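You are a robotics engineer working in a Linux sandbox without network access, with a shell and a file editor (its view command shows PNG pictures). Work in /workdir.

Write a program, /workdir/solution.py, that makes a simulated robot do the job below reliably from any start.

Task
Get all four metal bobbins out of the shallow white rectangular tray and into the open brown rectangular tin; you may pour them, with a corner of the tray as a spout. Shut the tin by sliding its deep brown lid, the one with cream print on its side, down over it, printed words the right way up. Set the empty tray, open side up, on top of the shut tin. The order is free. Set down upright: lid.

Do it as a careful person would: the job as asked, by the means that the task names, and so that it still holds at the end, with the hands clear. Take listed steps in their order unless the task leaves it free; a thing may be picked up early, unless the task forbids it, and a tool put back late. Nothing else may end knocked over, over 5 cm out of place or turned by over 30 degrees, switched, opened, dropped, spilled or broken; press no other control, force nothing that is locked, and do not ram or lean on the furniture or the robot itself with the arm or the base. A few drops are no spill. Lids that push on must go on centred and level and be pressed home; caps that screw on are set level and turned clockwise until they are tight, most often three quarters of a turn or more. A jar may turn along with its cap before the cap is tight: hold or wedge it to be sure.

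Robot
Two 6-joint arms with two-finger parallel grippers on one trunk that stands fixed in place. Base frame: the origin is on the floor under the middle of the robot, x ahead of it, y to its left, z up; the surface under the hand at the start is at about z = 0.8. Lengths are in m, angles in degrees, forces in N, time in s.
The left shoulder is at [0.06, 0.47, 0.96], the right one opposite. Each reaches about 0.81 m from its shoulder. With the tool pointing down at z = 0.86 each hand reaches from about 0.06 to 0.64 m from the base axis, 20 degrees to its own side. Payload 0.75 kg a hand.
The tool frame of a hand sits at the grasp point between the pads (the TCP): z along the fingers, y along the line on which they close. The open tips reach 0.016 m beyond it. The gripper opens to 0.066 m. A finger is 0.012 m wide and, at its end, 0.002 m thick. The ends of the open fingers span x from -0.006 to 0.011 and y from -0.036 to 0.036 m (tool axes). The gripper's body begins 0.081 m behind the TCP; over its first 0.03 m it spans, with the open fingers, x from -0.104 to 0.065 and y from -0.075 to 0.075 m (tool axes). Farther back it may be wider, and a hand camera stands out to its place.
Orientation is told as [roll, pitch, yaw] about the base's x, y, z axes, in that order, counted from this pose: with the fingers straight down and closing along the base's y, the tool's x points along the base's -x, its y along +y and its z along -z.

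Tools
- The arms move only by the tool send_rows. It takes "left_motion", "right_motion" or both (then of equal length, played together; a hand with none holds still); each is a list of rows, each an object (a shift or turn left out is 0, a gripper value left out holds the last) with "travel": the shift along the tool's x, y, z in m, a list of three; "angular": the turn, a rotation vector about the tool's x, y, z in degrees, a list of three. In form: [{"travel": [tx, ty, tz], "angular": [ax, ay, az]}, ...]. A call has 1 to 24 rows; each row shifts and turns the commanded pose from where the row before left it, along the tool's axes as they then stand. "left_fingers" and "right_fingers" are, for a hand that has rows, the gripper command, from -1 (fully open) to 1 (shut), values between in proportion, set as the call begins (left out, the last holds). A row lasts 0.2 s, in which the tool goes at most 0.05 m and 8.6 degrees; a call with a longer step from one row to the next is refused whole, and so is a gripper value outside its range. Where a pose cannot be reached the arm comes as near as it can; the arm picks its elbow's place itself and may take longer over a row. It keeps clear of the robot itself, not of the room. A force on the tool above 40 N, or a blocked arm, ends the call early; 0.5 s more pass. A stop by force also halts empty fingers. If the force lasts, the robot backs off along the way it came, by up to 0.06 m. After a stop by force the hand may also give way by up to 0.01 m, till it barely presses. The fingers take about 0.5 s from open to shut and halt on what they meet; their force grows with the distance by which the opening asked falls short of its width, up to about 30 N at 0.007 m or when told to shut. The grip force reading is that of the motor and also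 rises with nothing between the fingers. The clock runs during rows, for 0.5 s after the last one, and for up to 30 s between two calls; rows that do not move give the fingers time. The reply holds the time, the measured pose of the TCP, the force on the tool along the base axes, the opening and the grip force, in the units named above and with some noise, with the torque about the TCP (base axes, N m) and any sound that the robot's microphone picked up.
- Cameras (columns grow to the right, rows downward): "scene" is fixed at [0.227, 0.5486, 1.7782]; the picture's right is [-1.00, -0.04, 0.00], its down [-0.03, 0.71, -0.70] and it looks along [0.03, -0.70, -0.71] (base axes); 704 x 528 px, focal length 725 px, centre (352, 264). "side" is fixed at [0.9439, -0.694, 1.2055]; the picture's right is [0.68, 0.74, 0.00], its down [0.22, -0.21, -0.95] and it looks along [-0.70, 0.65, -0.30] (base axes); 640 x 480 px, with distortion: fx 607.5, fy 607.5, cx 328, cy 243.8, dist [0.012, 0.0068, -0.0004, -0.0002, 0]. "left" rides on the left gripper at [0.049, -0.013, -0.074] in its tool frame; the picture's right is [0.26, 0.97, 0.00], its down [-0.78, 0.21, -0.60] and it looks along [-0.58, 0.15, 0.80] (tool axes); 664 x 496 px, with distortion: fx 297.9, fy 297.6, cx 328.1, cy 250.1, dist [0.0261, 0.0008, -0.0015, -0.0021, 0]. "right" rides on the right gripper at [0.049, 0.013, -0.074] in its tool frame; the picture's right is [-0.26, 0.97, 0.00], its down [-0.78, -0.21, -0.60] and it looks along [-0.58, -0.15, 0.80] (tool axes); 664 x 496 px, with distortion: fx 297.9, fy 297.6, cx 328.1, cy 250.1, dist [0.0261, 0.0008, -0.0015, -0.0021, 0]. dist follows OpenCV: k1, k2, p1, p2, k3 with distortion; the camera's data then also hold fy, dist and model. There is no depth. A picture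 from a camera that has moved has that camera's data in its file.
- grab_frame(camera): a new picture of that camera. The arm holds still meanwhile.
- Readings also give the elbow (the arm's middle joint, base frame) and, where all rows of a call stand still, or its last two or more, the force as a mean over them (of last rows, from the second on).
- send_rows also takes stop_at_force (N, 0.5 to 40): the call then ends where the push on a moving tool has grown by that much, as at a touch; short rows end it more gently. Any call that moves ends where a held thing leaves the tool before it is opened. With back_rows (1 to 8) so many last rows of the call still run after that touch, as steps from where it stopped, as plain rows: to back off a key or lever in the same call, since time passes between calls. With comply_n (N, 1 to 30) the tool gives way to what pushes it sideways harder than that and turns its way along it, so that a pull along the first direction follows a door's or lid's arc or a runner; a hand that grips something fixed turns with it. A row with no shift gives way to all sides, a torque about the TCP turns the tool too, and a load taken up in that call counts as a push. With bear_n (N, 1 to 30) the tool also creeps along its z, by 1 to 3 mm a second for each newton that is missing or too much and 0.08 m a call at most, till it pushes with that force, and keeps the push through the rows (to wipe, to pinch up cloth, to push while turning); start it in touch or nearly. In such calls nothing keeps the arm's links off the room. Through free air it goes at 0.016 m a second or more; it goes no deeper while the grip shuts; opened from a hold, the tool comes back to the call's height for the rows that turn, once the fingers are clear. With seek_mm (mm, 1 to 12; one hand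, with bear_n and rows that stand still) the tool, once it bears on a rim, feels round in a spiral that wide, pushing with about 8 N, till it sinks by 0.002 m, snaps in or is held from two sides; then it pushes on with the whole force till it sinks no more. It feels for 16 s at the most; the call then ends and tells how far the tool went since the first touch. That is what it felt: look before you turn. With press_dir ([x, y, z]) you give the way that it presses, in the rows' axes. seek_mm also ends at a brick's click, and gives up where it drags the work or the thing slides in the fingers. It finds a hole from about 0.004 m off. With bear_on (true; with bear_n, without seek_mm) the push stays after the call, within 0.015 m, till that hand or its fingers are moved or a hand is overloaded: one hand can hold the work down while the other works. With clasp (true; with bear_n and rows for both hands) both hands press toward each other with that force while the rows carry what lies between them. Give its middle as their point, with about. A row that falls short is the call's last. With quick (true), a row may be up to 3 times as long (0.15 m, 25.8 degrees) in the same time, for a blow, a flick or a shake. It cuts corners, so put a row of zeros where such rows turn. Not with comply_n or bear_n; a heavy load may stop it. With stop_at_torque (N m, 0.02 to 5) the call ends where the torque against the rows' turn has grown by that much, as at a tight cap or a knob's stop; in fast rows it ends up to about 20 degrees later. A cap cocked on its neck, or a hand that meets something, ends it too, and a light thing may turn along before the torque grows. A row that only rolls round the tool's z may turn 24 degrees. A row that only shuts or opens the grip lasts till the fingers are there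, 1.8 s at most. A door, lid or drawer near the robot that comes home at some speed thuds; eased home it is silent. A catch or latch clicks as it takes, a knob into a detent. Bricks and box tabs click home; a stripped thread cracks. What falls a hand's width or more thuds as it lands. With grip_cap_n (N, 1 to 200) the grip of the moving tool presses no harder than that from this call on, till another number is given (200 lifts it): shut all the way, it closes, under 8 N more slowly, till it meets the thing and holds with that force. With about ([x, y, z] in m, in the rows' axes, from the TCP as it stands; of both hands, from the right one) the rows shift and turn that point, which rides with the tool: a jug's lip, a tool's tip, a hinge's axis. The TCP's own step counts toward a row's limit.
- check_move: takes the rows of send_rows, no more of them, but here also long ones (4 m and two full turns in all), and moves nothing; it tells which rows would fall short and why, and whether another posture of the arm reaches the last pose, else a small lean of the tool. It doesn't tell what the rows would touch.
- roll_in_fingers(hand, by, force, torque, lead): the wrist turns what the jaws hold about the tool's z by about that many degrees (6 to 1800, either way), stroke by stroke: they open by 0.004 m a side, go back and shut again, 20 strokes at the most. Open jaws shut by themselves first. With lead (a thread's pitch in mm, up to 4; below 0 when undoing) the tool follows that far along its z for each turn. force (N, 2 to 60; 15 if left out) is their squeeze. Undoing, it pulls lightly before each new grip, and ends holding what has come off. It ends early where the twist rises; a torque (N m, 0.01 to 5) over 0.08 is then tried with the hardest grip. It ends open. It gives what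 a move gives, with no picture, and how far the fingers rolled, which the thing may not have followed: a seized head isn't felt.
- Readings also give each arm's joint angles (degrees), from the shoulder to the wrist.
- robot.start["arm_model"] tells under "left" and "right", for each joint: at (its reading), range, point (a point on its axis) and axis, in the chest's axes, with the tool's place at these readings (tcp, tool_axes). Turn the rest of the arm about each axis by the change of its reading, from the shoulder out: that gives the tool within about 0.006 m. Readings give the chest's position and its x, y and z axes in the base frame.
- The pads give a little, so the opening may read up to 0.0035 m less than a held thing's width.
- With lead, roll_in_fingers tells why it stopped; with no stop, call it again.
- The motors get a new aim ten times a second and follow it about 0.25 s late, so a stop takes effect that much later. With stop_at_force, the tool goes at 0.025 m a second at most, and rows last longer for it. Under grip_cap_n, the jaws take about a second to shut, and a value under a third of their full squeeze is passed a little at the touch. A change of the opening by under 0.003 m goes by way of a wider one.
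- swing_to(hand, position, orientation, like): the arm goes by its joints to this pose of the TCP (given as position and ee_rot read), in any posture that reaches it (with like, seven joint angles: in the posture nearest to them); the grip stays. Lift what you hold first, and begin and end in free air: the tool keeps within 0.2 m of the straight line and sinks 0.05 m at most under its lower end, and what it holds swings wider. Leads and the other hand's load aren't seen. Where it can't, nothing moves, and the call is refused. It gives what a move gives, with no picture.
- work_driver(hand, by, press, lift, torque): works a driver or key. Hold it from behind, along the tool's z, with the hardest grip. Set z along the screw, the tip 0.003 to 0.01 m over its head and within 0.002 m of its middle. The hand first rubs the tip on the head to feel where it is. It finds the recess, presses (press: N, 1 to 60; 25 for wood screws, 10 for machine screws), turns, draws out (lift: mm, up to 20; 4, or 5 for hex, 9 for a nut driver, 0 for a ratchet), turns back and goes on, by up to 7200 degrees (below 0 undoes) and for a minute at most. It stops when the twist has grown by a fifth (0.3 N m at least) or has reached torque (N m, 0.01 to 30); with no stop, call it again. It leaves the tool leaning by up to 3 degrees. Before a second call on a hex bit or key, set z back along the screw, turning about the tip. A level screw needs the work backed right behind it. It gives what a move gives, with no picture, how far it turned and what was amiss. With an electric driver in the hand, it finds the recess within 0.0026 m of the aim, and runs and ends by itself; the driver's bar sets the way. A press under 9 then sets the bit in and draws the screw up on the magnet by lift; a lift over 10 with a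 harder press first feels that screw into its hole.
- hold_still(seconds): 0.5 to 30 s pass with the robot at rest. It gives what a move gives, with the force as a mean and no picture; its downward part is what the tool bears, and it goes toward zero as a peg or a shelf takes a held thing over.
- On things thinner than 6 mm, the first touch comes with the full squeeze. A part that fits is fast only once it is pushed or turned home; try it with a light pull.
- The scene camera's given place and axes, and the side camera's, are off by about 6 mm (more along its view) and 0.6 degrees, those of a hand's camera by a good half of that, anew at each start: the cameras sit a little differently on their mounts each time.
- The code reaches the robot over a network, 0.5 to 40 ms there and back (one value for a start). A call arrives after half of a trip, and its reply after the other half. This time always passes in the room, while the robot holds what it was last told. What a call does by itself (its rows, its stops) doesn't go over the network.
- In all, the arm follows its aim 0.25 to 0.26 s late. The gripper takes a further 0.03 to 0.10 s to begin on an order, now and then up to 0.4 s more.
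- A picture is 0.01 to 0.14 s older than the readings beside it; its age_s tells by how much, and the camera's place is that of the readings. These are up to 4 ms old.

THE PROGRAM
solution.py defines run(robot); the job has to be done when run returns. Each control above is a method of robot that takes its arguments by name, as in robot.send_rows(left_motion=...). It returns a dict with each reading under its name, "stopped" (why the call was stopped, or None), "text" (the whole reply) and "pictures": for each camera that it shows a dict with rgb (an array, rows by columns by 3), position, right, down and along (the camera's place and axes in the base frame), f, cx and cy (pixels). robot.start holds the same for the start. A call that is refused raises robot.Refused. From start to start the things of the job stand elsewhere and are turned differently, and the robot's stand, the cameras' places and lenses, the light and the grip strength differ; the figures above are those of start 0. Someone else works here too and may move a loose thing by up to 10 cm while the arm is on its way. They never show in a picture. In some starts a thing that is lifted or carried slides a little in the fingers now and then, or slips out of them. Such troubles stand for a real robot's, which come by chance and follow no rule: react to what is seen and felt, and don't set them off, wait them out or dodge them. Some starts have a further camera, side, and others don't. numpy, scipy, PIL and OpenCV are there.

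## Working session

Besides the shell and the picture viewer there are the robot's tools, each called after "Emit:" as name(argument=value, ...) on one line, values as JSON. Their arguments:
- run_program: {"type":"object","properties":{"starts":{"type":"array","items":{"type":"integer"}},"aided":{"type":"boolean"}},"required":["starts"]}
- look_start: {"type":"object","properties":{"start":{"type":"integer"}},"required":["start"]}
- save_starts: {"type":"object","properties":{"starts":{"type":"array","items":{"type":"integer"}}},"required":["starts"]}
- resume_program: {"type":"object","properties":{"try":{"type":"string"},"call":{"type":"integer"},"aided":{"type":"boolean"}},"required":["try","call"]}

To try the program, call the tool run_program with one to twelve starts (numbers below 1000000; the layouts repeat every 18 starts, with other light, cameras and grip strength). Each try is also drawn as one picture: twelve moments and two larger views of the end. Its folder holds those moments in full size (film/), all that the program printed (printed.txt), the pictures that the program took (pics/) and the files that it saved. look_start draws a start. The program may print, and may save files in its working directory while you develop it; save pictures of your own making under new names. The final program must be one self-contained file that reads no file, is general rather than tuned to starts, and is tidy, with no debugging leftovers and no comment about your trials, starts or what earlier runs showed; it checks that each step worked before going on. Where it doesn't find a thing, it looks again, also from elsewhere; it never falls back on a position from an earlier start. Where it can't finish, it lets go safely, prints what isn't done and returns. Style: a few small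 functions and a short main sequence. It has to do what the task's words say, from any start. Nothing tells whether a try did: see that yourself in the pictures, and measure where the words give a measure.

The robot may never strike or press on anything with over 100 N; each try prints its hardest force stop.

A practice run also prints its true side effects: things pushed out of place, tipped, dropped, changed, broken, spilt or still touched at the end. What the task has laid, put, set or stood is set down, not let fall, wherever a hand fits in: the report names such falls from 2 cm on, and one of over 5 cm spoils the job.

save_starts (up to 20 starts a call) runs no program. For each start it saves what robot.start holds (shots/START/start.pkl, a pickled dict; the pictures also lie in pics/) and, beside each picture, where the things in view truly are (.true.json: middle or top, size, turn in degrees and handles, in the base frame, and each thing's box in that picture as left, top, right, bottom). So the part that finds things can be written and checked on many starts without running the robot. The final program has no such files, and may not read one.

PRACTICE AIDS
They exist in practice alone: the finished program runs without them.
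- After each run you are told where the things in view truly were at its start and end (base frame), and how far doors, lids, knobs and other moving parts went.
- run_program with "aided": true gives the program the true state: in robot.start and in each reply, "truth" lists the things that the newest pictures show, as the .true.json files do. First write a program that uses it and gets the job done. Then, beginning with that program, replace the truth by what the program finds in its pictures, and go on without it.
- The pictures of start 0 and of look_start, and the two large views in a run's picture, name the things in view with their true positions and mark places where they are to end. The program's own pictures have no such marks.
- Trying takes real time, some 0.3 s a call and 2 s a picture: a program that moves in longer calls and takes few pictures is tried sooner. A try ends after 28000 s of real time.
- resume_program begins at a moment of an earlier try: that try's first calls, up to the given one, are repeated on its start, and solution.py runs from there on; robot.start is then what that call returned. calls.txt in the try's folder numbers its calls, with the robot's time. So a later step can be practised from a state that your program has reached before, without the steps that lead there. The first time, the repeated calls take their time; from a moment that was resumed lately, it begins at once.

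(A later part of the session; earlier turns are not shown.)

View /tmp/a.png

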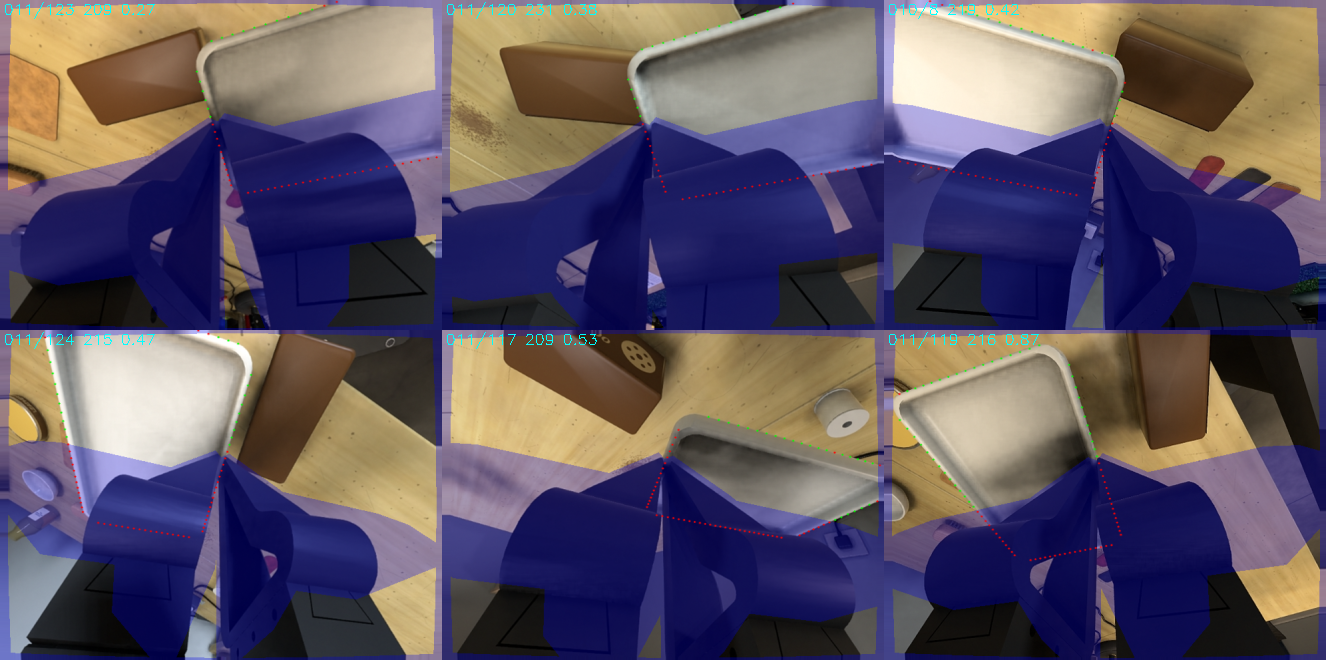

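```bash
cd /workdir; wc -l src/*; cat src/a_geom.py src/b_arm.py
```

```text
   80 src/a_geom.py
  188 src/b_arm.py
  247 src/c_vision.py
  155 src/d_world.py
  214 src/e_cell.py
  288 src/f_steps.py
 1172 total
import contextlib
import copy
import itertools
from types import SimpleNamespace

import cv2
import numpy as np
from scipy.spatial.transform import Rotation as Rot

TABLE = 0.8
UP = np.array([0., 0, 1])


# ---------------------------------------------------------------- poses

def pose(p=(0, 0, 0), turn=(0, 0, 0)):
    """4x4 pose from a place and a rotation vector in degrees."""
    T = np.eye(4)
    T[:3, :3] = cv2.Rodrigues(np.radians(np.array(turn, float)))[0]
    T[:3, 3] = p
    return T


def spin(angle):
    return pose(turn=(0, 0, angle))


def nudge(six):
    return pose(six[:3], six[3:])


def unit(vectors):
    return vectors / (np.linalg.norm(vectors, axis=-1, keepdims=True) + 1e-12)


def inv(T):
    U = np.eye(4)
    U[:3, :3] = T[:3, :3].T
    U[:3, 3] = -T[:3, :3].T @ T[:3, 3]
    return U


def apply(T, points):
    return np.asarray(points) @ T[:3, :3].T + T[:3, 3]


def twist(T):
    """Place and rotation vector (degrees) of a pose, as six numbers."""
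    return np.r_[T[:3, 3], Rot.from_matrix(T[:3, :3]).as_rotvec(degrees=True)]


def shifted(T, by):
    return pose(by) @ T


def heading(T):
    return np.degrees(np.arctan2(T[1, 0], T[0, 0]))


def wrap(angle, period=360):
    return (angle + period / 2) % period - period / 2


def apart(a, b):
    """Distance between two places as seen from above."""
    return np.hypot(a[0] - b[0], a[1] - b[1])


def grid(xs, ys, z):
    return np.stack(np.meshgrid(xs, ys, [z], indexing='ij'), -1)[:, :, 0]


def ring(length, width, radius, z, n=4):
    """Corner points of a rounded rectangle, counterclockwise."""
    out = []
    for k, (sx, sy) in enumerate([(1, 1), (-1, 1), (-1, -1), (1, -1)]):
        a = np.linspace(0, np.pi / 2, n) + k * np.pi / 2
        out.append(np.c_[sx * (length / 2 - radius) + radius * np.cos(a),
                         sy * (width / 2 - radius) + radius * np.sin(a), np.full(n, z)])
    return np.vstack(out)


# ---------------------------------------------------------------- arms

JOINTS = [0, 1, 3, 4, 5, 6]
FLIP = np.diag([-1., 1, -1, 1])
OPEN, EMPTY = .066, .001  # the widest opening, and one below which nothing is held
PINCH = np.array([.0025, 0, .015])  # where the fingertips meet, in the tool frame
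# How far a joint's aim leads it while it turns up, and down, and the most that is ever asked.
LEAD_UP = np.array([.08, .15, .15, 0, 0, .15])
LEAD_DOWN = np.array([-.08, -1, 0, -.1, -.1, -.15])
LEAD_MOST = np.array([.7, 3, 2.2, 1.2, 1.5, 1])


class Trouble(Exception):
    """A step did not work out."""


class OutOfReach(Trouble):
    """No arm can do what a step needs."""


def pinching(place, yaw, lean=(0, 0, 0)):
    """Tool pose with the fingertips at a place: pointing down, turned by yaw, then leant."""
    return pose(place, lean) @ spin(yaw) @ FLIP @ pose(-PINCH)


class Chain:
    """Kinematics of one arm; angles are in degrees."""

    def __init__(self, start, hand):
        model = start['arm_model'][hand]
        chest = pose(start['chest position'])
        chest[:3, :3] = np.array(start['chest axes']).T
        self.zero = np.array(model['at'])[JOINTS]
        self.limits = np.array(model['range'])[JOINTS]
        self.points = apply(chest, model['point'])[JOINTS]
        axes = np.array(model['axis'])[JOINTS] @ chest[:3, :3].T
        self.axes = axes / np.linalg.norm(axes, axis=1)[:, None]
        self.tool = pose(apply(chest, model['tcp']))
        self.tool[:3, :3] = Rot.from_matrix(chest[:3, :3] @ np.array(model['tool_axes']).T).as_matrix()

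    def links(self, q):
        """Tool pose, and the point and axis of each joint."""
        T, points, axes = np.eye(4), [], []
        for point, axis, angle in zip(self.points, self.axes, q - self.zero):
            points.append(apply(T, point))
            axes.append(T[:3, :3] @ axis)
            turn = pose(turn=axis * angle)
            turn[:3, 3] = point - turn[:3, :3] @ point
            T = T @ turn
        return T @ self.tool, np.array(points), np.array(axes)

    def forward(self, q):
        return self.links(q)[0]

    def inverse(self, goal, q):
        """Joint angles near q that give this tool pose, or None."""
        for _ in range(25):
            T, points, axes = self.links(q)
            miss = np.r_[goal[:3, 3] - T[:3, 3], cv2.Rodrigues(goal[:3, :3] @ T[:3, :3].T)[0][:, 0]]
            if np.abs(miss).max() < 2e-5:
                return q
            J = np.c_[np.cross(axes, T[:3, 3] - points), axes].T
            step = np.degrees(np.linalg.solve(J.T @ J + 1e-7 * np.eye(6), J.T @ miss))
            q = q + step / max(1, np.abs(step).max() / 25)
        return None


class Arm:
    """One arm, moved by true tool poses; the world knows its errors."""

    def __init__(self, robot, world, hand):
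        self.robot, self.world, self.hand = robot, world, hand
        self.chain = Chain(robot.start, hand)
        self.shoulder = self.chain.points[1]
        self.side = 1 if hand == 'left' else -1
        self.read(robot.start)
        self.aim = self.q
        self.opening = OPEN   # as last ordered
        self.load = None      # the thing in the fingers
        self.held = None      # its pose in the tool frame
        self.source = None    # and where it stood
        self.calibrated = False

    def read(self, reply):
        T = pose(reply[self.hand + '_position'])
        T[:3, :3] = Rot.from_euler('xyz', reply[self.hand + '_ee_rot'], degrees=True).as_matrix() @ FLIP[:3, :3]
        angles = np.array(reply[self.hand + '_joint angles'])[JOINTS]
        finer = self.chain.inverse(T, angles)
        self.q = angles if finer is None else finer
        self.width = reply[self.hand + '_width']
        self.push = reply[self.hand + '_ft_force'][2]

    def pose(self):
        return self.chain.forward(self.q + self.world.joint_errors(self, self.q))

    def outward(self, place):
        return unit((place - self.shoulder) * [1, 1, 0])

    def solve(self, goal, spare=0):
        """Joint readings that put the tool at the goal, with so many degrees to spare, or None."""
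        wrist = apply(goal, [0, 0, -.2]) - self.shoulder
        if np.linalg.norm(wrist) > .602 - spare / 1000:
            return None
        waist = np.degrees(np.arctan2(wrist[1], wrist[0]))
        q = self.chain.inverse(goal, np.array([waist, 20, 75, 0, 90, wrap(waist - heading(goal @ FLIP))]))
        if q is None:
            return None
        q[5] = wrap(q[5])
        q = q - self.world.joint_errors(self, q)
        low, high = self.chain.limits.T
        return q if q[2] > 18 and abs(q[3]) < 80 and np.all((q > low + 3 + spare) & (q < high - 3 - spare)) else None

    def need(self, goal):
        q = self.solve(goal)
        if q is None:
            raise OutOfReach(f'the {self.hand} arm does not reach')
        return q

    def command(self, rows, opening):
        """Plays rows; the fingers go to the opening meanwhile, unless that is None."""
        order = {self.hand + '_motion': rows}
        if opening not in (None, self.opening):
            order[self.hand + '_fingers'], self.opening = 1 - 2 * opening / OPEN, opening
        reply = self.robot.send_rows(**order)
        self.read(reply)
        if reply['stopped'] or 'out of reach' in reply['text']:
            self.aim = self.q
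            raise Trouble(reply['stopped'] or f'the {self.hand} arm fell short')

    def send(self, aim, pace, opening=None):
        """Turns the joints evenly to a new aim, by at most `pace` metres a row."""
        change = twist(inv(self.chain.forward(self.aim)) @ self.chain.forward(aim))
        count = int(max(np.linalg.norm(change[:3]) / pace, np.abs(aim - self.aim).max() / (pace * 180))) + 1
        while True:
            path = [self.chain.forward(q) for q in np.linspace(self.aim, aim, count + 1)]
            steps = np.array([twist(inv(a) @ b) for a, b in zip(path, path[1:])])
            if np.linalg.norm(steps[:, :3], axis=1).max() < .049 and np.linalg.norm(steps[:, 3:], axis=1).max() < 8.4:
                break
            count += 1
        rows = [{'travel': step[:3].tolist(), 'angular': step[3:].tolist()} for step in steps]
        for first in range(0, count, 24):
            self.command(rows[first:first + 24], opening)
        self.aim = aim
        if self.load and self.width < EMPTY:
            raise Trouble(f'the {self.load.name} has slipped out')

    def travel(self, goal, opening=None):
        q = self.need(goal)
        self.send(q + np.where(q > self.q, LEAD_UP, LEAD_DOWN), .025 if self.load else .04, opening)

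    def creep(self, goal):
        """Goes to a near pose, making up for the joints' friction."""
        q = self.need(goal)
        lead = np.clip(self.aim - self.q, -LEAD_MOST, LEAD_MOST)
        lead = np.where(q - self.q > LEAD_MOST / 10, np.maximum(lead, LEAD_UP), lead)
        lead = np.where(self.q - q > LEAD_MOST / 10, np.minimum(lead, LEAD_DOWN), lead)
        self.send(q + lead, .008)

    def glide(self, goals):
        """Follows near poses closely; gives up where the tool is held back."""
        for goal in goals:
            sinking = goal[2, 3] < self.pose()[2, 3]
            self.creep(goal)
            if sinking and self.pose()[2, 3] - goal[2, 3] > .007:
                raise Trouble(f'the {self.hand} hand met something')

    def approach(self, goal, way, distance, opening=None):
        """Comes to the goal from so far along this way."""
        self.travel(shifted(goal, way * distance), opening)
        self.glide([shifted(goal, way * part) for part in (.07, .052, .036, .022, .01, 0) if part < distance - .008])

    def settle(self, goal):
        """Creeps on where friction has left the fingertips short of the goal."""
        miss = apply(self.pose(), PINCH) - apply(goal, PINCH)
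        if np.linalg.norm(miss[:2]) > .003 or miss[2] > .004:
            self.glide([goal])

    def withdraw(self, way, distance):
        start = self.pose()
        while self.solve(shifted(start, way * distance)) is None and way @ self.outward(start[:3, 3]) > -1:
            way = way - .2 * self.outward(start[:3, 3])
        self.glide([shifted(start, way * part) for part in (.006, .018, .035) if part < distance])
        self.travel(shifted(start, way * distance))

    def grip(self, opening):
        self.command([{}, {}], opening)
```

```bash
cd /workdir; cat src/c_vision.py
```

```text
# ---------------------------------------------------------------- pictures

# Weights on log(r, g, b) that make a thing stand out: from the table, and else from other things.
BROWN = np.float32([[2, -2.6, .2], [-.5, 0, 0]])
WHITE = np.float32([[-1, 0, 1.3]])
DARK = np.float32([[-.35, -.35, -.1]])
SIDES = np.array([[1., 0, 0], [0, 1, 0], [-1, 0, 0], [0, -1, 0]])
WALL, FLOOR = .003, .004
EDGE_ON, MIRROR = -.04, .36  # a glossy wall seen between these cosines mirrors the table


class Box:
    """A thing with a rounded rectangular outline; its frame is in the middle of its foot.

    Each of its lines is (inset, height, low, high): it shows while the cosine between its
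    side's normal and the line of sight lies between low and high.
    """

    def __init__(self, name, size, radius, tint, lines, hollow=False):
        self.name, self.size, self.radius = name, np.array(size), radius
        self.tint, self.lines, self.hollow = tint, lines, hollow
        self.corners = np.vstack([ring(size[0], size[1], radius, z) for z in (0, size[2])])
        self.sides = [(normal, normal * self.size / 2, np.cross(UP, normal),
                       abs(np.cross(UP, normal) @ self.size) / 2 - radius - .001) for normal in SIDES]

    def gap(self, points):
        """Distance of points from the outline as seen from above, below zero inside."""
        beyond = np.abs(points[..., :2]) - self.size[:2] / 2 + self.radius
        return np.linalg.norm(np.maximum(beyond, 0), axis=-1) + np.minimum(beyond.max(-1), 0) - self.radius

    def clearance(self, points):
        """Least distance of points from the walls."""
        gaps = abs(self.gap(points) + WALL / 2) - WALL / 2 if self.hollow else self.gap(points)
        return np.maximum(gaps, points[:, 2] - self.size[2]).min()

    def contour(self, eye):
        """Points and directions of the outline as seen from this place, and which of them surely show."""
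        points, ways, sure = [], [], []
        for (normal, middle, way, half), (inset, z, low, high) in itertools.product(self.sides, self.lines):
            row = middle - inset * normal + z * UP + np.linspace(-half, half, int(half / .002) + 3)[:, None] * way
            facing = unit(eye - row) @ normal
            shows = (facing > low) & (facing < high)
            points.append(row[shows])
            ways.append(np.tile(way, (shows.sum(), 1)))
            sure.append((facing[shows] < EDGE_ON) | (z < .02))
        for signs in itertools.product((1, -1), repeat=2) if self.size[2] > .03 else ():
            axis = np.r_[signs * (self.size[:2] / 2 - self.radius), 0]
            sight = unit(eye - axis - self.size / 2 * UP)
            facing = signs * sight[:2]
            if facing.prod() < 0 and facing.max() > MIRROR:
                normal = unit(np.cross(UP, sight))
                sign = np.sign(normal[:2] @ signs)
                heights = np.linspace(.004, self.size[2] - .006, 16)[:, None]
                points.append(axis + sign * self.radius * normal + heights * UP)
                ways.append(np.tile(sign * UP, (16, 1)))
                sure.append(np.ones(16, bool))
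        return np.vstack(points), np.vstack(ways), np.concatenate(sure)


TIN = Box('tin', (.118, .05, .075), .005, BROWN, [(0, .0745, -1, .03), (WALL, .0745, .03, 1), (0, 0, MIRROR, 1)], True)
LID = Box('lid', (.126, .058, .074), .005, BROWN, [(0, .073, -1, .12), (0, 0, MIRROR, 1)])
TRAY = Box('tray', (.11, .075, .012), .007, WHITE, [(0, .0115, -1, 1)], True)
BOBBIN = Box('bobbin', (.021, .021, .011), .0105, WHITE, [])


class Fingers:
    """The fingers at an opening, in the tool frame, as their own camera sees them."""
    tint = DARK
    OUTLINE = np.array([[15.6, 17.6, -20], [8.3, 1.7, 16.4], [6, .1, 15.2], [-1.2, 0, 15.1], [-21.3, 5.6, -40]]) / 1000
    BLADE = np.array([[9.5, 3, 17.5], [7, -1, 16.5], [-2, -1, 16.5], [-2, 3, 16.5], [16.5, 19, -20],
                      [19, 1, -20], [-32, 7, -66], [-30, 30, -50], [17, 30, -40], [20, 5, -60]]) / 1000
    ROOT = np.array([[x, y, z] for x, z in ((18, -26), (24, -34), (28, -43), (30, -55), (0, -50))
                     for y in (3, 46)]) / 1000

    def __init__(self, width):
        self.parts, points, ways = [], [], []
        for sign in (-1, 1):
            outline, *parts = [(part + [0, width / 2, 0]) * [1, sign, 1]
                               for part in (self.OUTLINE, self.BLADE, self.ROOT)]
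            self.parts += parts
            for first, count in ((0, 14), (2, 6), (3, 14)):
                way = outline[first + 1] - outline[first]
                points.append(outline[first] + way * np.linspace(.12, .88, count)[:, None])
                ways.append(np.tile(sign * unit(way), (count, 1)))
        self.edges = np.vstack(points), np.vstack(ways), np.ones(sum(map(len, points)), bool)

    def contour(self, eye):
        return self.edges


def sample(image, pixels, outside=0):
    rows = pixels.reshape(len(pixels), -1, 2).astype(np.float32)
    values = cv2.remap(image, rows, None, cv2.INTER_LINEAR, borderValue=outside)
    return values.reshape(pixels.shape[:-1] + image.shape[2:])


class View:
    """A picture with the lens distortion taken out."""

    def __init__(self, camera, picture, arm=None):
        self.camera, self.arm = camera, arm
        self.angles = arm.q if arm else None
        self.given = pose(picture['position'])
        self.given[:3, :3] = Rot.from_matrix(np.c_[picture['right'], picture['down'], picture['along']]).as_matrix()
        self.focal = np.array([picture['f'], picture.get('fy', picture['f'])])
        self.centre = np.array([picture['cx'], picture['cy']]) - .5
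        rgb = np.asarray(picture['rgb'])
        lens = np.c_[np.r_[np.diag(self.focal), [[0, 0]]], np.r_[self.centre, 1]]
        maps = cv2.initUndistortRectifyMap(lens, np.array(picture.get('dist', [0.] * 5)), None, lens,
                                           rgb.shape[1::-1], cv2.CV_32FC1)
        self.rgb = np.float32(cv2.remap(rgb, *maps, cv2.INTER_CUBIC, borderMode=cv2.BORDER_REPLICATE))
        self.blind = cv2.remap(np.zeros(rgb.shape[:2], np.uint8), *maps, cv2.INTER_NEAREST, borderValue=1)

    def coarse(self, factor):
        """The same view with larger pixels, for what is very near."""
        view = copy.copy(self)
        view.rgb, blind = (cv2.resize(np.float32(image), None, fx=1 / factor, fy=1 / factor, interpolation=cv2.INTER_AREA)
                           for image in (self.rgb, self.blind))
        view.blind = np.uint8(blind > .5)
        view.focal, view.centre = self.focal / factor, (self.centre + .5) / factor - .5
        return view

    def pixels(self, M, points):
        """Where the points of a frame M (given in the camera's frame) show."""
        points = apply(M, points)
        return points[..., :2] / np.maximum(points[..., 2:], .004) * self.focal + self.centre

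    def cover(self, M, points, margin=0):
        hull = cv2.convexHull(self.pixels(M, points).astype(np.int32))
        cv2.fillConvexPoly(self.blind, hull, 1)
        cv2.polylines(self.blind, [hull], True, 1, 2 * margin + 1)

    def slopes(self, tint, blur):
        """Gradient of the tint, scaled to the height of a step."""
        level = cv2.GaussianBlur(np.log(self.rgb + 12) @ tint[0], (0, 0), blur)
        slopes = np.dstack([cv2.Sobel(level, -1, 1, 0), cv2.Sobel(level, -1, 0, 1)]) * (blur * 2.5 / 8)
        return slopes * (1 - self.blind[..., None])

    def outline(self, M, shape):
        """Points of the shape's outline, their pixels, the outward normals there and which surely show."""
        points, ways, sure = shape.contour(inv(M)[:3, 3])
        pixels = self.pixels(M, points)
        along = unit(self.pixels(M, points + ways * 1e-4) - pixels)
        return points, pixels, np.c_[-along[:, 1], along[:, 0]], sure

    def edges(self, pixels, normals, reach, tint):
        """For each pixel: how far along its normal the best edge is, its weight, and whether it is in sight."""
        steps = np.arange(-reach - 2, reach + 2.01, .5)
        across = np.c_[-normals[:, 1], normals[:, 0]][:, None, None] * np.array([-1.5, 0, 1.5])[:, None]
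        strips = pixels[:, None, None] + steps[:, None, None] * normals[:, None, None] + across
        rgb, blind = sample(self.rgb, strips).mean(2), sample(self.blind, strips, 1).max(2) > 0
        level = np.log(rgb + 12) @ tint.T
        jump = np.linalg.norm(rgb[:, 5:-3] - rgb[:, 3:-5], axis=2)
        contrast = jump / (np.linalg.norm(rgb[:, 4:-4], axis=2) + 40)
        merit = np.sqrt(np.clip((level[:, :-8] - level[:, 8:]).max(2) / .4, 0, 1) * np.clip(contrast / .12, 0, 1.5))
        merit *= ~(blind[:, :-8] | blind[:, 4:-4] | blind[:, 8:])
        merit[:, 1:-1] *= (jump[:, 1:-1] >= jump[:, :-2]) & (jump[:, 1:-1] > jump[:, 2:])
        merit[:, [0, -1]] = 0
        steps, rows = steps[4:-4], np.arange(len(pixels))
        best = np.maximum(np.argmax(merit * np.sqrt(jump) * np.exp(-.5 * (steps / reach) ** 2), 1), 1)
        before, peak, after = (jump[rows, best + k] for k in (-1, 0, 1))
        offsets = steps[best] + .25 * np.clip((before - after) / np.minimum(before - 2 * peak + after, -1e-6), -1, 1)
        weights = np.minimum(merit[rows, best], 1)
        return offsets, weights * (weights > .3), ~blind[:, blind.shape[1] // 2]

    def fit(self, shape, M, spread, reach, step=np.zeros(6)):
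        """Fits the shape's outline to the edges, near the pose M with this covariance."""
        prior = np.linalg.inv(spread)
        for reach in np.geomspace(reach, 2.5, 4).tolist() + [2.5]:
            T = M @ nudge(step)
            points, pixels, normals, sure = self.outline(T, shape)
            offsets, weights, in_sight = self.edges(pixels, normals, reach, shape.tint)
            seen = apply(T, points)
            pull = normals * self.focal
            pull = np.c_[pull, -np.sum(pull * seen[:, :2], 1) / seen[:, 2]] / seen[:, 2:] @ T[:3, :3]
            J = np.c_[pull, np.radians(np.cross(points, pull))]
            change, scale = np.zeros(6), max(reach / 4, .6)
            for slack in (3, 3, 1, 1, 1, 1):
                misses = offsets - J @ change
                trust = weights * np.where(sure, 1, .3) / (1 + (misses / scale / slack) ** 2) ** 2 / (2 * scale) ** 2
                information = J.T @ (trust[:, None] * J) + prior
                change = np.linalg.solve(information, J.T @ (trust * offsets) - prior @ step)
            step = step + change
        hits = (weights > 0) & (abs(misses) < .9)
        due = hits | sure
        return SimpleNamespace(step=step, spread=np.linalg.inv(information), strain=step @ prior @ step,
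                               points=points[hits], share=hits.sum() / max(np.sum(due & in_sight), .55 * due.sum()))

    def shows_opening(self, M, box):
        """Whether there are edges within the top of the box, which tells the tin from its lid."""
        pixels = self.pixels(M, grid(np.arange(-27, 28) * .002, np.arange(-10, 11) * .002, box.size[2]))
        level = np.log(sample(cv2.GaussianBlur(self.rgb, (0, 0), 1), pixels) + 12).mean(2)
        level[sample(self.blind, pixels, 1) > 0] = np.nan
        bends = np.concatenate([abs(np.diff(level, 2, axis)).ravel() for axis in (0, 1)])
        return np.nanpercentile(np.r_[bends, 0], 95) > .06

    def scan(self, eye, box, level, xs, ys, yaws):
        """How well the box, standing at this level, matches the picture on a grid of places and yaws."""
        feet = grid(xs, ys, level).reshape(-1, 3)
        distance = np.linalg.norm(feet.mean(0) + box.size * UP - eye[:3, 3])
        slopes = self.slopes(box.tint, max(1.3, .7 * (xs[1] - xs[0]) * self.focal[0] / distance))
        scores = np.zeros((len(feet), len(yaws)))
        for k, yaw in enumerate(yaws):
            turn = spin(yaw)
            for normal, middle, way, half in box.sides:
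                middles = feet + apply(turn, middle)
                facing = unit(eye[:3, 3] - middles - box.size / 2 * UP) @ apply(turn, normal)
                middles[:, 2] += box.size[2] * ((facing < MIRROR) | (box is TRAY))
                first, last = (self.pixels(inv(eye), middles + apply(turn, way) * end) for end in (-half, half))
                along = unit(last - first)
                row = first[:, None] + (last - first)[:, None] * np.linspace(0, 1, 6)[:, None]
                found = sample(slopes, np.clip(row, -9, 9999))
                scores[:, k] += np.clip(found[..., 0] * along[:, 1:] - found[..., 1] * along[:, :1], -.1, .3).mean(1)
        return scores.reshape(len(xs), len(ys), len(yaws))

    def search(self, eye, box, level, low, high, count):
        """The likeliest places (x, y, yaw) of the box between two corners of the table."""
        xs, ys = (np.arange(a, b, .007) for a, b in zip(low, high))
        yaws = np.arange(0, 180, 10)
        scores, places = self.scan(eye, box, level, xs, ys, yaws), []
        fine = np.linspace(-1, 1, 9)
        for _ in range(count):
            i, j, k = np.unravel_index(scores.argmax(), scores.shape)
            scores[max(i - 2, 0):i + 3, max(j - 2, 0):j + 3] = -1
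            axes = xs[i] + .008 * fine, ys[j] + .008 * fine, yaws[k] + 9 * fine
            best = np.unravel_index(self.scan(eye, box, level, *axes).argmax(), (9, 9, 9))
            places.append(np.array([axis[n] for axis, n in zip(axes, best)]))
        return places

    def bobbins(self, eye, middle, radius):
        """Feet of the bobbins that stand around this place, known by their rim and their hole."""
        steps = np.arange(-radius, radius, .0005)
        feet = middle + grid(steps, steps, 0)
        pixels = self.pixels(inv(eye), feet + BOBBIN.size * UP)
        level = cv2.GaussianBlur(np.log(sample(self.rgb, pixels).mean(2) + 12), (0, 0), 1)
        slopes = np.dstack(np.gradient(level)) * (sample(self.blind, pixels, 1) == 0)[..., None]
        rim = hole = 0
        for angle in np.linspace(0, 2 * np.pi, 32, endpoint=False):
            way = np.array([np.cos(angle), np.sin(angle)])
            across, along = slopes @ way, abs(slopes @ [-way[1], way[0]])
            rim += np.roll(np.tanh((abs(across) - along) / .02), np.rint(-21 * way).astype(int), (0, 1)) / 32
            hole += np.roll(np.tanh((across - along) / .03), np.rint(-6.2 * way).astype(int), (0, 1)) / 32
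        scores = cv2.GaussianBlur(np.sqrt(np.maximum(rim, 0) * np.maximum(hole, 0)), (0, 0), 1)
        peaks = (scores > .35) & (scores == cv2.dilate(scores, np.ones((41, 41))))
        return list(feet[peaks][np.argsort(-scores[peaks])])
```

```bash
cd /workdir; cat src/d_world.py src/e_cell.py
```

```text
# ---------------------------------------------------------------- what is known

def spreads(mm, degrees):
    return np.r_[np.ones(3) * mm / 1000, np.ones(3) * degrees]


class World:
    """Kalman filter over the places of the things and the errors of the arms and cameras."""

    def __init__(self):
        doubts = {'play': [.06, .12, .15, .2, .2, .2], 'scene': spreads([6, 6, 12], .7), 'side': spreads([6, 6, 12], .7)}
        for hand in ('left', 'right'):
            doubts[hand + ' joints'] = [.6, .8, 1, 2, 1.5, 2, 1, 1]
            doubts[hand] = spreads([4, 4, 6], .35)
        for box in (TIN, LID, TRAY):
            doubts[box.name] = [.03, .03, 15]
        ends = np.cumsum([len(doubt) for doubt in doubts.values()])
        self.slots = {name: np.arange(end - len(doubts[name]), end) for name, end in zip(doubts, ends)}
        self.doubts = np.concatenate(list(doubts.values()))
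        self.x, self.P = np.zeros(ends[-1]), np.diag(self.doubts ** 2)
        self.levels = {}  # foot heights of the things that have been found

    def forget(self, name, value):
        slots = self.slots[name]
        self.x[slots], self.P[slots], self.P[:, slots] = value, 0, 0
        self.P[slots, slots] = self.doubts[slots] ** 2

    def put(self, box, place, level=TABLE):
        self.forget(box.name, place)
        self.levels[box] = level

    def pose(self, box, x=None):
        place = (self.x if x is None else x)[self.slots[box.name]]
        return pose((*place[:2], self.levels[box]), (0, 0, place[2]))

    def joint_errors(self, arm, q, x=None):
        """True less read joint angles: fixed offsets, and sag under the arm's weight."""
        errors = (self.x if x is None else x)[self.slots[arm.hand + ' joints']]
        points = arm.chain.links(q)[1]
        levers = np.linalg.norm((points[4] - points[1:3])[:, :2], axis=1) / .3
        return errors[:6] + np.r_[0, errors[6:] * (levers - [1.5, 1]), 0, 0, 0]

    def mount(self, view, x=None):
        """Pose of a hand's camera in its tool frame."""
        error = (self.x if x is None else x)[self.slots[view.camera]]
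        return inv(view.arm.chain.forward(view.angles)) @ view.given @ nudge(error)

    def eye(self, view, x=None):
        """True pose of the camera that took this view."""
        x = self.x if x is None else x
        if not view.arm:
            return view.given @ nudge(x[self.slots[view.camera]])
        q = view.angles + self.joint_errors(view.arm, view.angles, x) + x[self.slots['play']]
        return view.arm.chain.forward(q) @ self.mount(view, x)

    def measure(self, view, shape, model, names, reach, step=np.zeros(6), floor=spreads([.25, .25, .4], [.5, .5, .15])):
        """Fits a shape whose pose in the camera is model(x); the result can be given to absorb."""
        M, H = model(self.x), np.zeros((6, len(self.x)))
        for slot in np.concatenate([self.slots[name] for name in names]):
            x = self.x.copy()
            x[slot] += self.doubts[slot] / 100
            H[:, slot] = twist(inv(M) @ model(x)) * 100 / self.doubts[slot]
        expected = H @ self.P @ H.T + np.diag(floor ** 2)
        fit = view.fit(shape, M, expected, reach, step)
        fit.gain, fit.expected = self.P @ H.T @ np.linalg.inv(expected), expected
        return fit

    def absorb(self, fit):
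        self.x = self.x + fit.gain @ fit.step
        self.P = self.P - fit.gain @ (fit.expected - fit.spread) @ fit.gain.T

    def measure_box(self, view, box, place=None):
        names = [box.name, view.camera] + (['play', view.camera + ' joints'] if view.arm else [])
        step = np.zeros(6)
        if place is not None:
            step = twist(inv(self.pose(box)) @ pose((*place[:2], self.levels[box]), (0, 0, place[2])))
            step[5] = wrap(step[5], 180)
        reach = max(5, .005 * view.focal[0] / (self.eye(view)[2, 3] - self.levels[box] - box.size[2]))
        fit = self.measure(view, box, lambda x: inv(self.eye(view, x)) @ self.pose(box, x), names, reach, step)
        if box is not TRAY and view.shows_opening(inv(self.eye(view)) @ self.pose(box) @ nudge(fit.step), box) != box.hollow:
            fit.share /= 2
        return fit

    def calibrate(self, view, fingers):
        """Finds how a hand's camera sits from the fingers in its picture, if they show clearly."""
        steps = np.arange(-15, 16) * .0006
        shifts = np.stack(np.meshgrid(steps, steps, steps[::2] * 1.7), -1).reshape(-1, 1, 3)
        M = inv(self.mount(view))
        points, _, normals, _ = view.outline(M, fingers)
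        slopes = sample(view.slopes(DARK, 2.5), view.pixels(M, points + shifts))
        shift = shifts[np.clip(-np.sum(slopes * normals, 2), 0, .4).mean(1).argmax(), 0]
        fit = self.measure(view, fingers, lambda x: inv(self.mount(view, x)), [view.camera], 4,
                           np.r_[shift, 0, 0, 0], spreads(.15, .2))
        if fit.share > .82:
            self.absorb(fit)
        return fit.share > .82

    def place(self, box):
        return self.x[self.slots[box.name]].copy()

    def suppose(self, view, box, place, level):
        """The fit that the box would have at a new place."""
        trial = copy.copy(self)
        trial.x, trial.P, trial.levels = self.x.copy(), self.P.copy(), dict(self.levels)
        trial.put(box, place, level)
        return trial.measure_box(view, box)

    def guesses(self, view, box, level, low, high, count):
        """Free places in the view that look like the box, with their fits, the best first."""
        taken = [self.place(other) for other in self.levels if other is not box and abs(self.levels[other] - level) < .01]
        found = [(place, self.suppose(view, box, place, level))
                 for place in view.search(self.eye(view), box, level, low, high, count)
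                 if all(apart(place, other) > .04 for other in taken)]
        return sorted(found, key=lambda guess: -merit(guess[1]))

    def discover(self, view, box, level, near, radius):
        """Where the view surely shows the box near a place, or None."""
        for place, fit in self.guesses(view, box, level, near[:2] - radius, near[:2] + radius, 2):
            expected = self.levels.get(box) == level and apart(place, self.place(box)) < .04
            if sound(fit) and (expected or sides_seen(fit) > 2):
                place[2] = self.place(box)[2] + wrap(place[2] - self.place(box)[2], 180)
                return place
        return None

    def spot(self, view, box, near=None, radius=.13, level=None):
        """Looks for the box in a view, where it was and then around; tells whether it was seen."""
        level = level or self.levels.get(box, TABLE)
        known = self.levels.get(box) == level
        fit = self.measure_box(view, box) if known else None
        if not (known and sound(fit)):
            place = self.discover(view, box, level, self.place(box) if near is None else near, radius) if radius else None
            if place is None:
                return False
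            fit = self.measure_box(view, box, place) if known and apart(place, self.place(box)) < .04 else None
            if fit is None or not sound(fit):
                self.put(box, place, level)
                fit = self.measure_box(view, box)
        self.absorb(fit)
        return True


def merit(fit):
    return fit.share - fit.strain / 50


def sound(fit):
    return fit.share > .8 and fit.strain < 14


def sides_seen(fit):
    x, y = fit.points[:, :2].T
    return sum(np.sum((abs(along) < half) & (sign * across > 0)) > 5
               for along, across, half in ((x, y, .05), (y, x, .02)) for sign in (1, -1))


# ---------------------------------------------------------------- looking and planning

AREA = np.array([[.15, -.62], [.66, .42]])  # the part of the table where things are sought
CRUISE = TABLE + .1                         # no part of a hand or its load travels lower
OPENINGS = {TIN: OPEN, LID: OPEN, TRAY: .022, BOBBIN: .033}


def hand_points(opening):
    """Points on the fingers and on the face of the gripper's body, in the tool frame."""
    depths = np.arange(0, 86, 4)
    outer = np.interp(depths, [0, 36, 56, 97], [2, 18, 26, 42])
    fingers = [[2.5 + x * min(3.75 + .36 * depth, 25), sign * (opening * 500 + y * thick), 16 - depth]
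               for depth, thick in zip(depths, outer) for x in (-1, 0, 1) for y in (0, 1) for sign in (-1, 1)]
    body = grid(np.linspace(-104, 65, 9), np.linspace(-75, 75, 8), -81).reshape(-1, 3)
    return np.vstack([fingers, body]) / 1000


def choose(options, what):
    """The cheapest option whose poses its arm reaches."""
    for option in sorted(options, key=lambda option: option.cost):
        if all(option.arm.solve(T, 6) is not None for T in option.poses):
            return option
    raise OutOfReach(f'no arm reaches {what}')


def twisting(arm, T):
    """Cost of turning the wrist away from its middle and of stretching the arm."""
    wrist = apply(T, [0, 0, -.2]) - arm.shoulder
    turn = wrap(heading(T @ FLIP) - np.degrees(np.arctan2(wrist[1], wrist[0])))
    return (turn / 120) ** 2 + max(np.linalg.norm(wrist) - .54, 0) * 25


def crowding(clearance):
    """Cost of passing things at this distance."""
    return max(.004 - clearance, 0) * 2000 + max(.012 - clearance, 0) * 50


def in_sight(arm, distance):
    """A place this far ahead of the tool that its camera sees past the fingers and their load."""
    if arm.load is TRAY:
        return .012, -.07 * np.sign(arm.held[1, 3]), distance
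    if arm.load in (TIN, LID):
        return .012, -.125 * arm.side, distance
    return .032 - .2 * distance, 0, distance


class Cell:
    """The robot with what it knows."""

    def __init__(self, robot):
        self.robot, self.world = robot, World()
        self.arms = [Arm(robot, self.world, hand) for hand in ('right', 'left')]
        self.overview = [View(camera, picture) for camera, picture in robot.start['pictures'].items()
                         if camera in ('scene', 'side')]
        self.out = list(self.arms)  # the arms that are not parked
        self.surveyed = set()
        self.loose = 4              # bobbins that have not been put into the tin

    def holder(self, thing):
        return next((arm for arm in self.arms if arm.load is thing), None)

    def lowest(self, arm, T):
        points = hand_points(OPEN)
        if arm.load:
            points = np.vstack([points, apply(arm.held, arm.load.corners)])
        return apply(T, points)[:, 2].min()

    def rise(self, arm, way=UP):
        missing = CRUISE - self.lowest(arm, arm.pose())
        if missing > 0:
            arm.withdraw(way, (missing + .005) / way[2])

    def unload(self, arm):
        """Notes that the load is no longer held, and where it was last; it has yet to be seen there."""
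        T = arm.pose() @ arm.held
        if arm.load is not BOBBIN:
            self.world.forget(arm.load.name, (*T[:2, 3], heading(T)))
        arm.load = None

    def let_go(self, arm):
        arm.grip(OPENINGS[arm.load])
        self.unload(arm)
        self.rise(arm, -arm.pose()[:3, 2])

    def park(self, arm):
        if arm in self.out:
            self.rise(arm)
            arm.travel(pinching((.33, .42 * arm.side, 1.09), 0))
            self.out.remove(arm)

    def use(self, arm):
        for other in self.arms:
            if other is not arm:
                self.park(other)
        self.out = [arm] if arm else []
        return arm

    def photo(self, camera, arm=None):
        return View(camera, self.robot.grab_frame(camera=camera)['pictures'][camera], arm)

    def look_over(self):
        """Takes new pictures with the fixed cameras, with the empty hands out of the way."""
        self.use(next((arm for arm in self.arms if arm.load), None))
        self.overview = [self.photo(view.camera) for view in self.overview]

    def look(self, arm):
        """A view from the arm's camera, with the fingers and their load blanked out."""
        view = self.photo(arm.hand, arm)
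        fingers = Fingers(arm.width)
        self.world.forget('play', 0)
        if not arm.calibrated and arm.opening == OPEN:
            arm.calibrated = self.world.calibrate(view, fingers)
        M = inv(self.world.mount(view))
        for part in fingers.parts:
            view.cover(M, part)
        if arm.load:
            if arm.load is not BOBBIN:
                self.follow_load(view, M)
            view.cover(M @ arm.held, arm.load.corners, 4)
        return view

    def follow_load(self, view, M):
        """Measures how the load has slid or turned between the fingertips."""
        arm = view.arm
        pinch = inv(arm.held) @ pose(PINCH - .005 * UP)
        slips = np.diag([.005, .0005, .006, 3 if arm.load is TRAY else .3, 6, .5]) / 100
        ways = np.array([twist(pinch @ nudge(slip) @ inv(pinch)) for slip in slips]) * 100
        view = view.coarse(2)
        fit = max((view.fit(arm.load, M @ arm.held, ways.T @ ways, 14, sunk * ways[2] + turned * ways[4])
                   for sunk in (0, .8, 1.6) for turned in (0, -1.2, 1.2)), key=merit)
        if fit.share > .55:
            arm.held = arm.held @ nudge(fit.step)

    def top(self, box):
        return apply(self.world.pose(box), box.size * UP)

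    def overlook(self, arms, target, height, turn=0, like=None):
        """Brings a camera over a target, with the tool turned like a given pose if it can, and gives its view."""
        options = []
        for arm, lean, yaw in itertools.product(arms, (0, 10, 20, 30, 40), range(-180, 180, 20)):
            outward = arm.outward(target)
            T = pinching(target, np.degrees(np.arctan2(outward[1], outward[0])) + turn) if like is None else like
            T = pose(turn=np.cross(outward, UP) * lean) @ spin(yaw) @ T
            T = shifted(T, target - apply(T, in_sight(arm, height)))
            cost = lean / 10 + abs(yaw) / 30 + np.linalg.norm(target - arm.shoulder) + 4 * (arm not in self.out)
            options.append(SimpleNamespace(cost=cost, arm=arm, poses=[shifted(T, UP * max(CRUISE - self.lowest(arm, T), 0))]))
        plan = choose(options, 'a place to look from')
        arm = self.use(plan.arm)
        arm.travel(plan.poses[0], None if arm.load else OPEN)
        return self.look(arm)

    def hints(self, box, level):
        """Places where the box may be: the last known, what the fixed cameras suggest, then all over."""
        if self.world.place(box).any():
            yield self.world.place(box)
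            self.look_over()
        guesses = [guess for view in self.overview for guess in self.world.guesses(view, box, level, *AREA, 5)[:2]]
        for place, fit in sorted(guesses, key=lambda guess: -guess[1].share):
            yield place
        for y in (-.2, 0, .2, -.4):
            yield np.array([.38, y, 0])

    def seek(self, box, place, level, radius=.13):
        """Looks for the box around a place with a hand's camera; gives the view that shows it, or None."""
        target = np.r_[place[:2], level + box.size[2]]
        for height, turn in ((.15, 0), (.2, 70), (.17, -30)):
            view = self.overlook(self.arms, target, height, like=pinching(target, wrap(place[2] + turn, 180)))
            if view.arm.calibrated and self.world.spot(view, box, place, radius, level):
                return view
        return None

    def locate(self, box):
        """Finds the box; gives the view that shows it."""
        level = self.world.levels.get(box, TABLE)
        for place in self.hints(box, level):
            with contextlib.suppress(OutOfReach):
                if view := self.seek(box, place, level):
                    return view
        raise Trouble(f'the {box.name} is not to be found')

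    def know(self, *boxes):
        for box in boxes:
            if box not in self.world.levels and not self.holder(box):
                self.locate(box)

    def survey(self, arm, *boxes):
        """Looks at each box from several sides, once, which also shows the errors of that arm."""
        for box in boxes:
            if (arm, box) not in self.surveyed:
                for height, turn in ((.2, -80), (.14, 80)):
                    self.watch(self.overlook([arm], self.top(box), height, turn), box)
                self.surveyed.add((arm, box))

    def watch(self, view, box):
        """Brings all known things up to date with a view; tells whether it shows the box."""
        return box in [other for other in sorted(self.world.levels, key=lambda other: other is not box)
                       if self.world.spot(view, other, radius=.13 if other is box else 0)]

    def confirm(self, arm, box, like, height=.125):
        """Takes a last look at the box before the hand goes there; it must be where it was."""
        before = self.world.pose(box)
        if not self.watch(self.overlook([arm], self.top(box), height, like=like), box):
            self.locate(box)
            self.watch(self.overlook([arm], self.top(box), height + .02, like=like), box)
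        change = twist(inv(before) @ self.world.pose(box))
        if np.linalg.norm(change[:3]) > .015 or abs(change[5]) > 8:
            raise Trouble(f'the {box.name} has been moved')

    def clearance(self, points, but=None):
        """Least distance of points from the things on the table."""
        return min([1] + [box.clearance(apply(inv(self.world.pose(box)), points))
                          for box in self.world.levels if box is not but])
```

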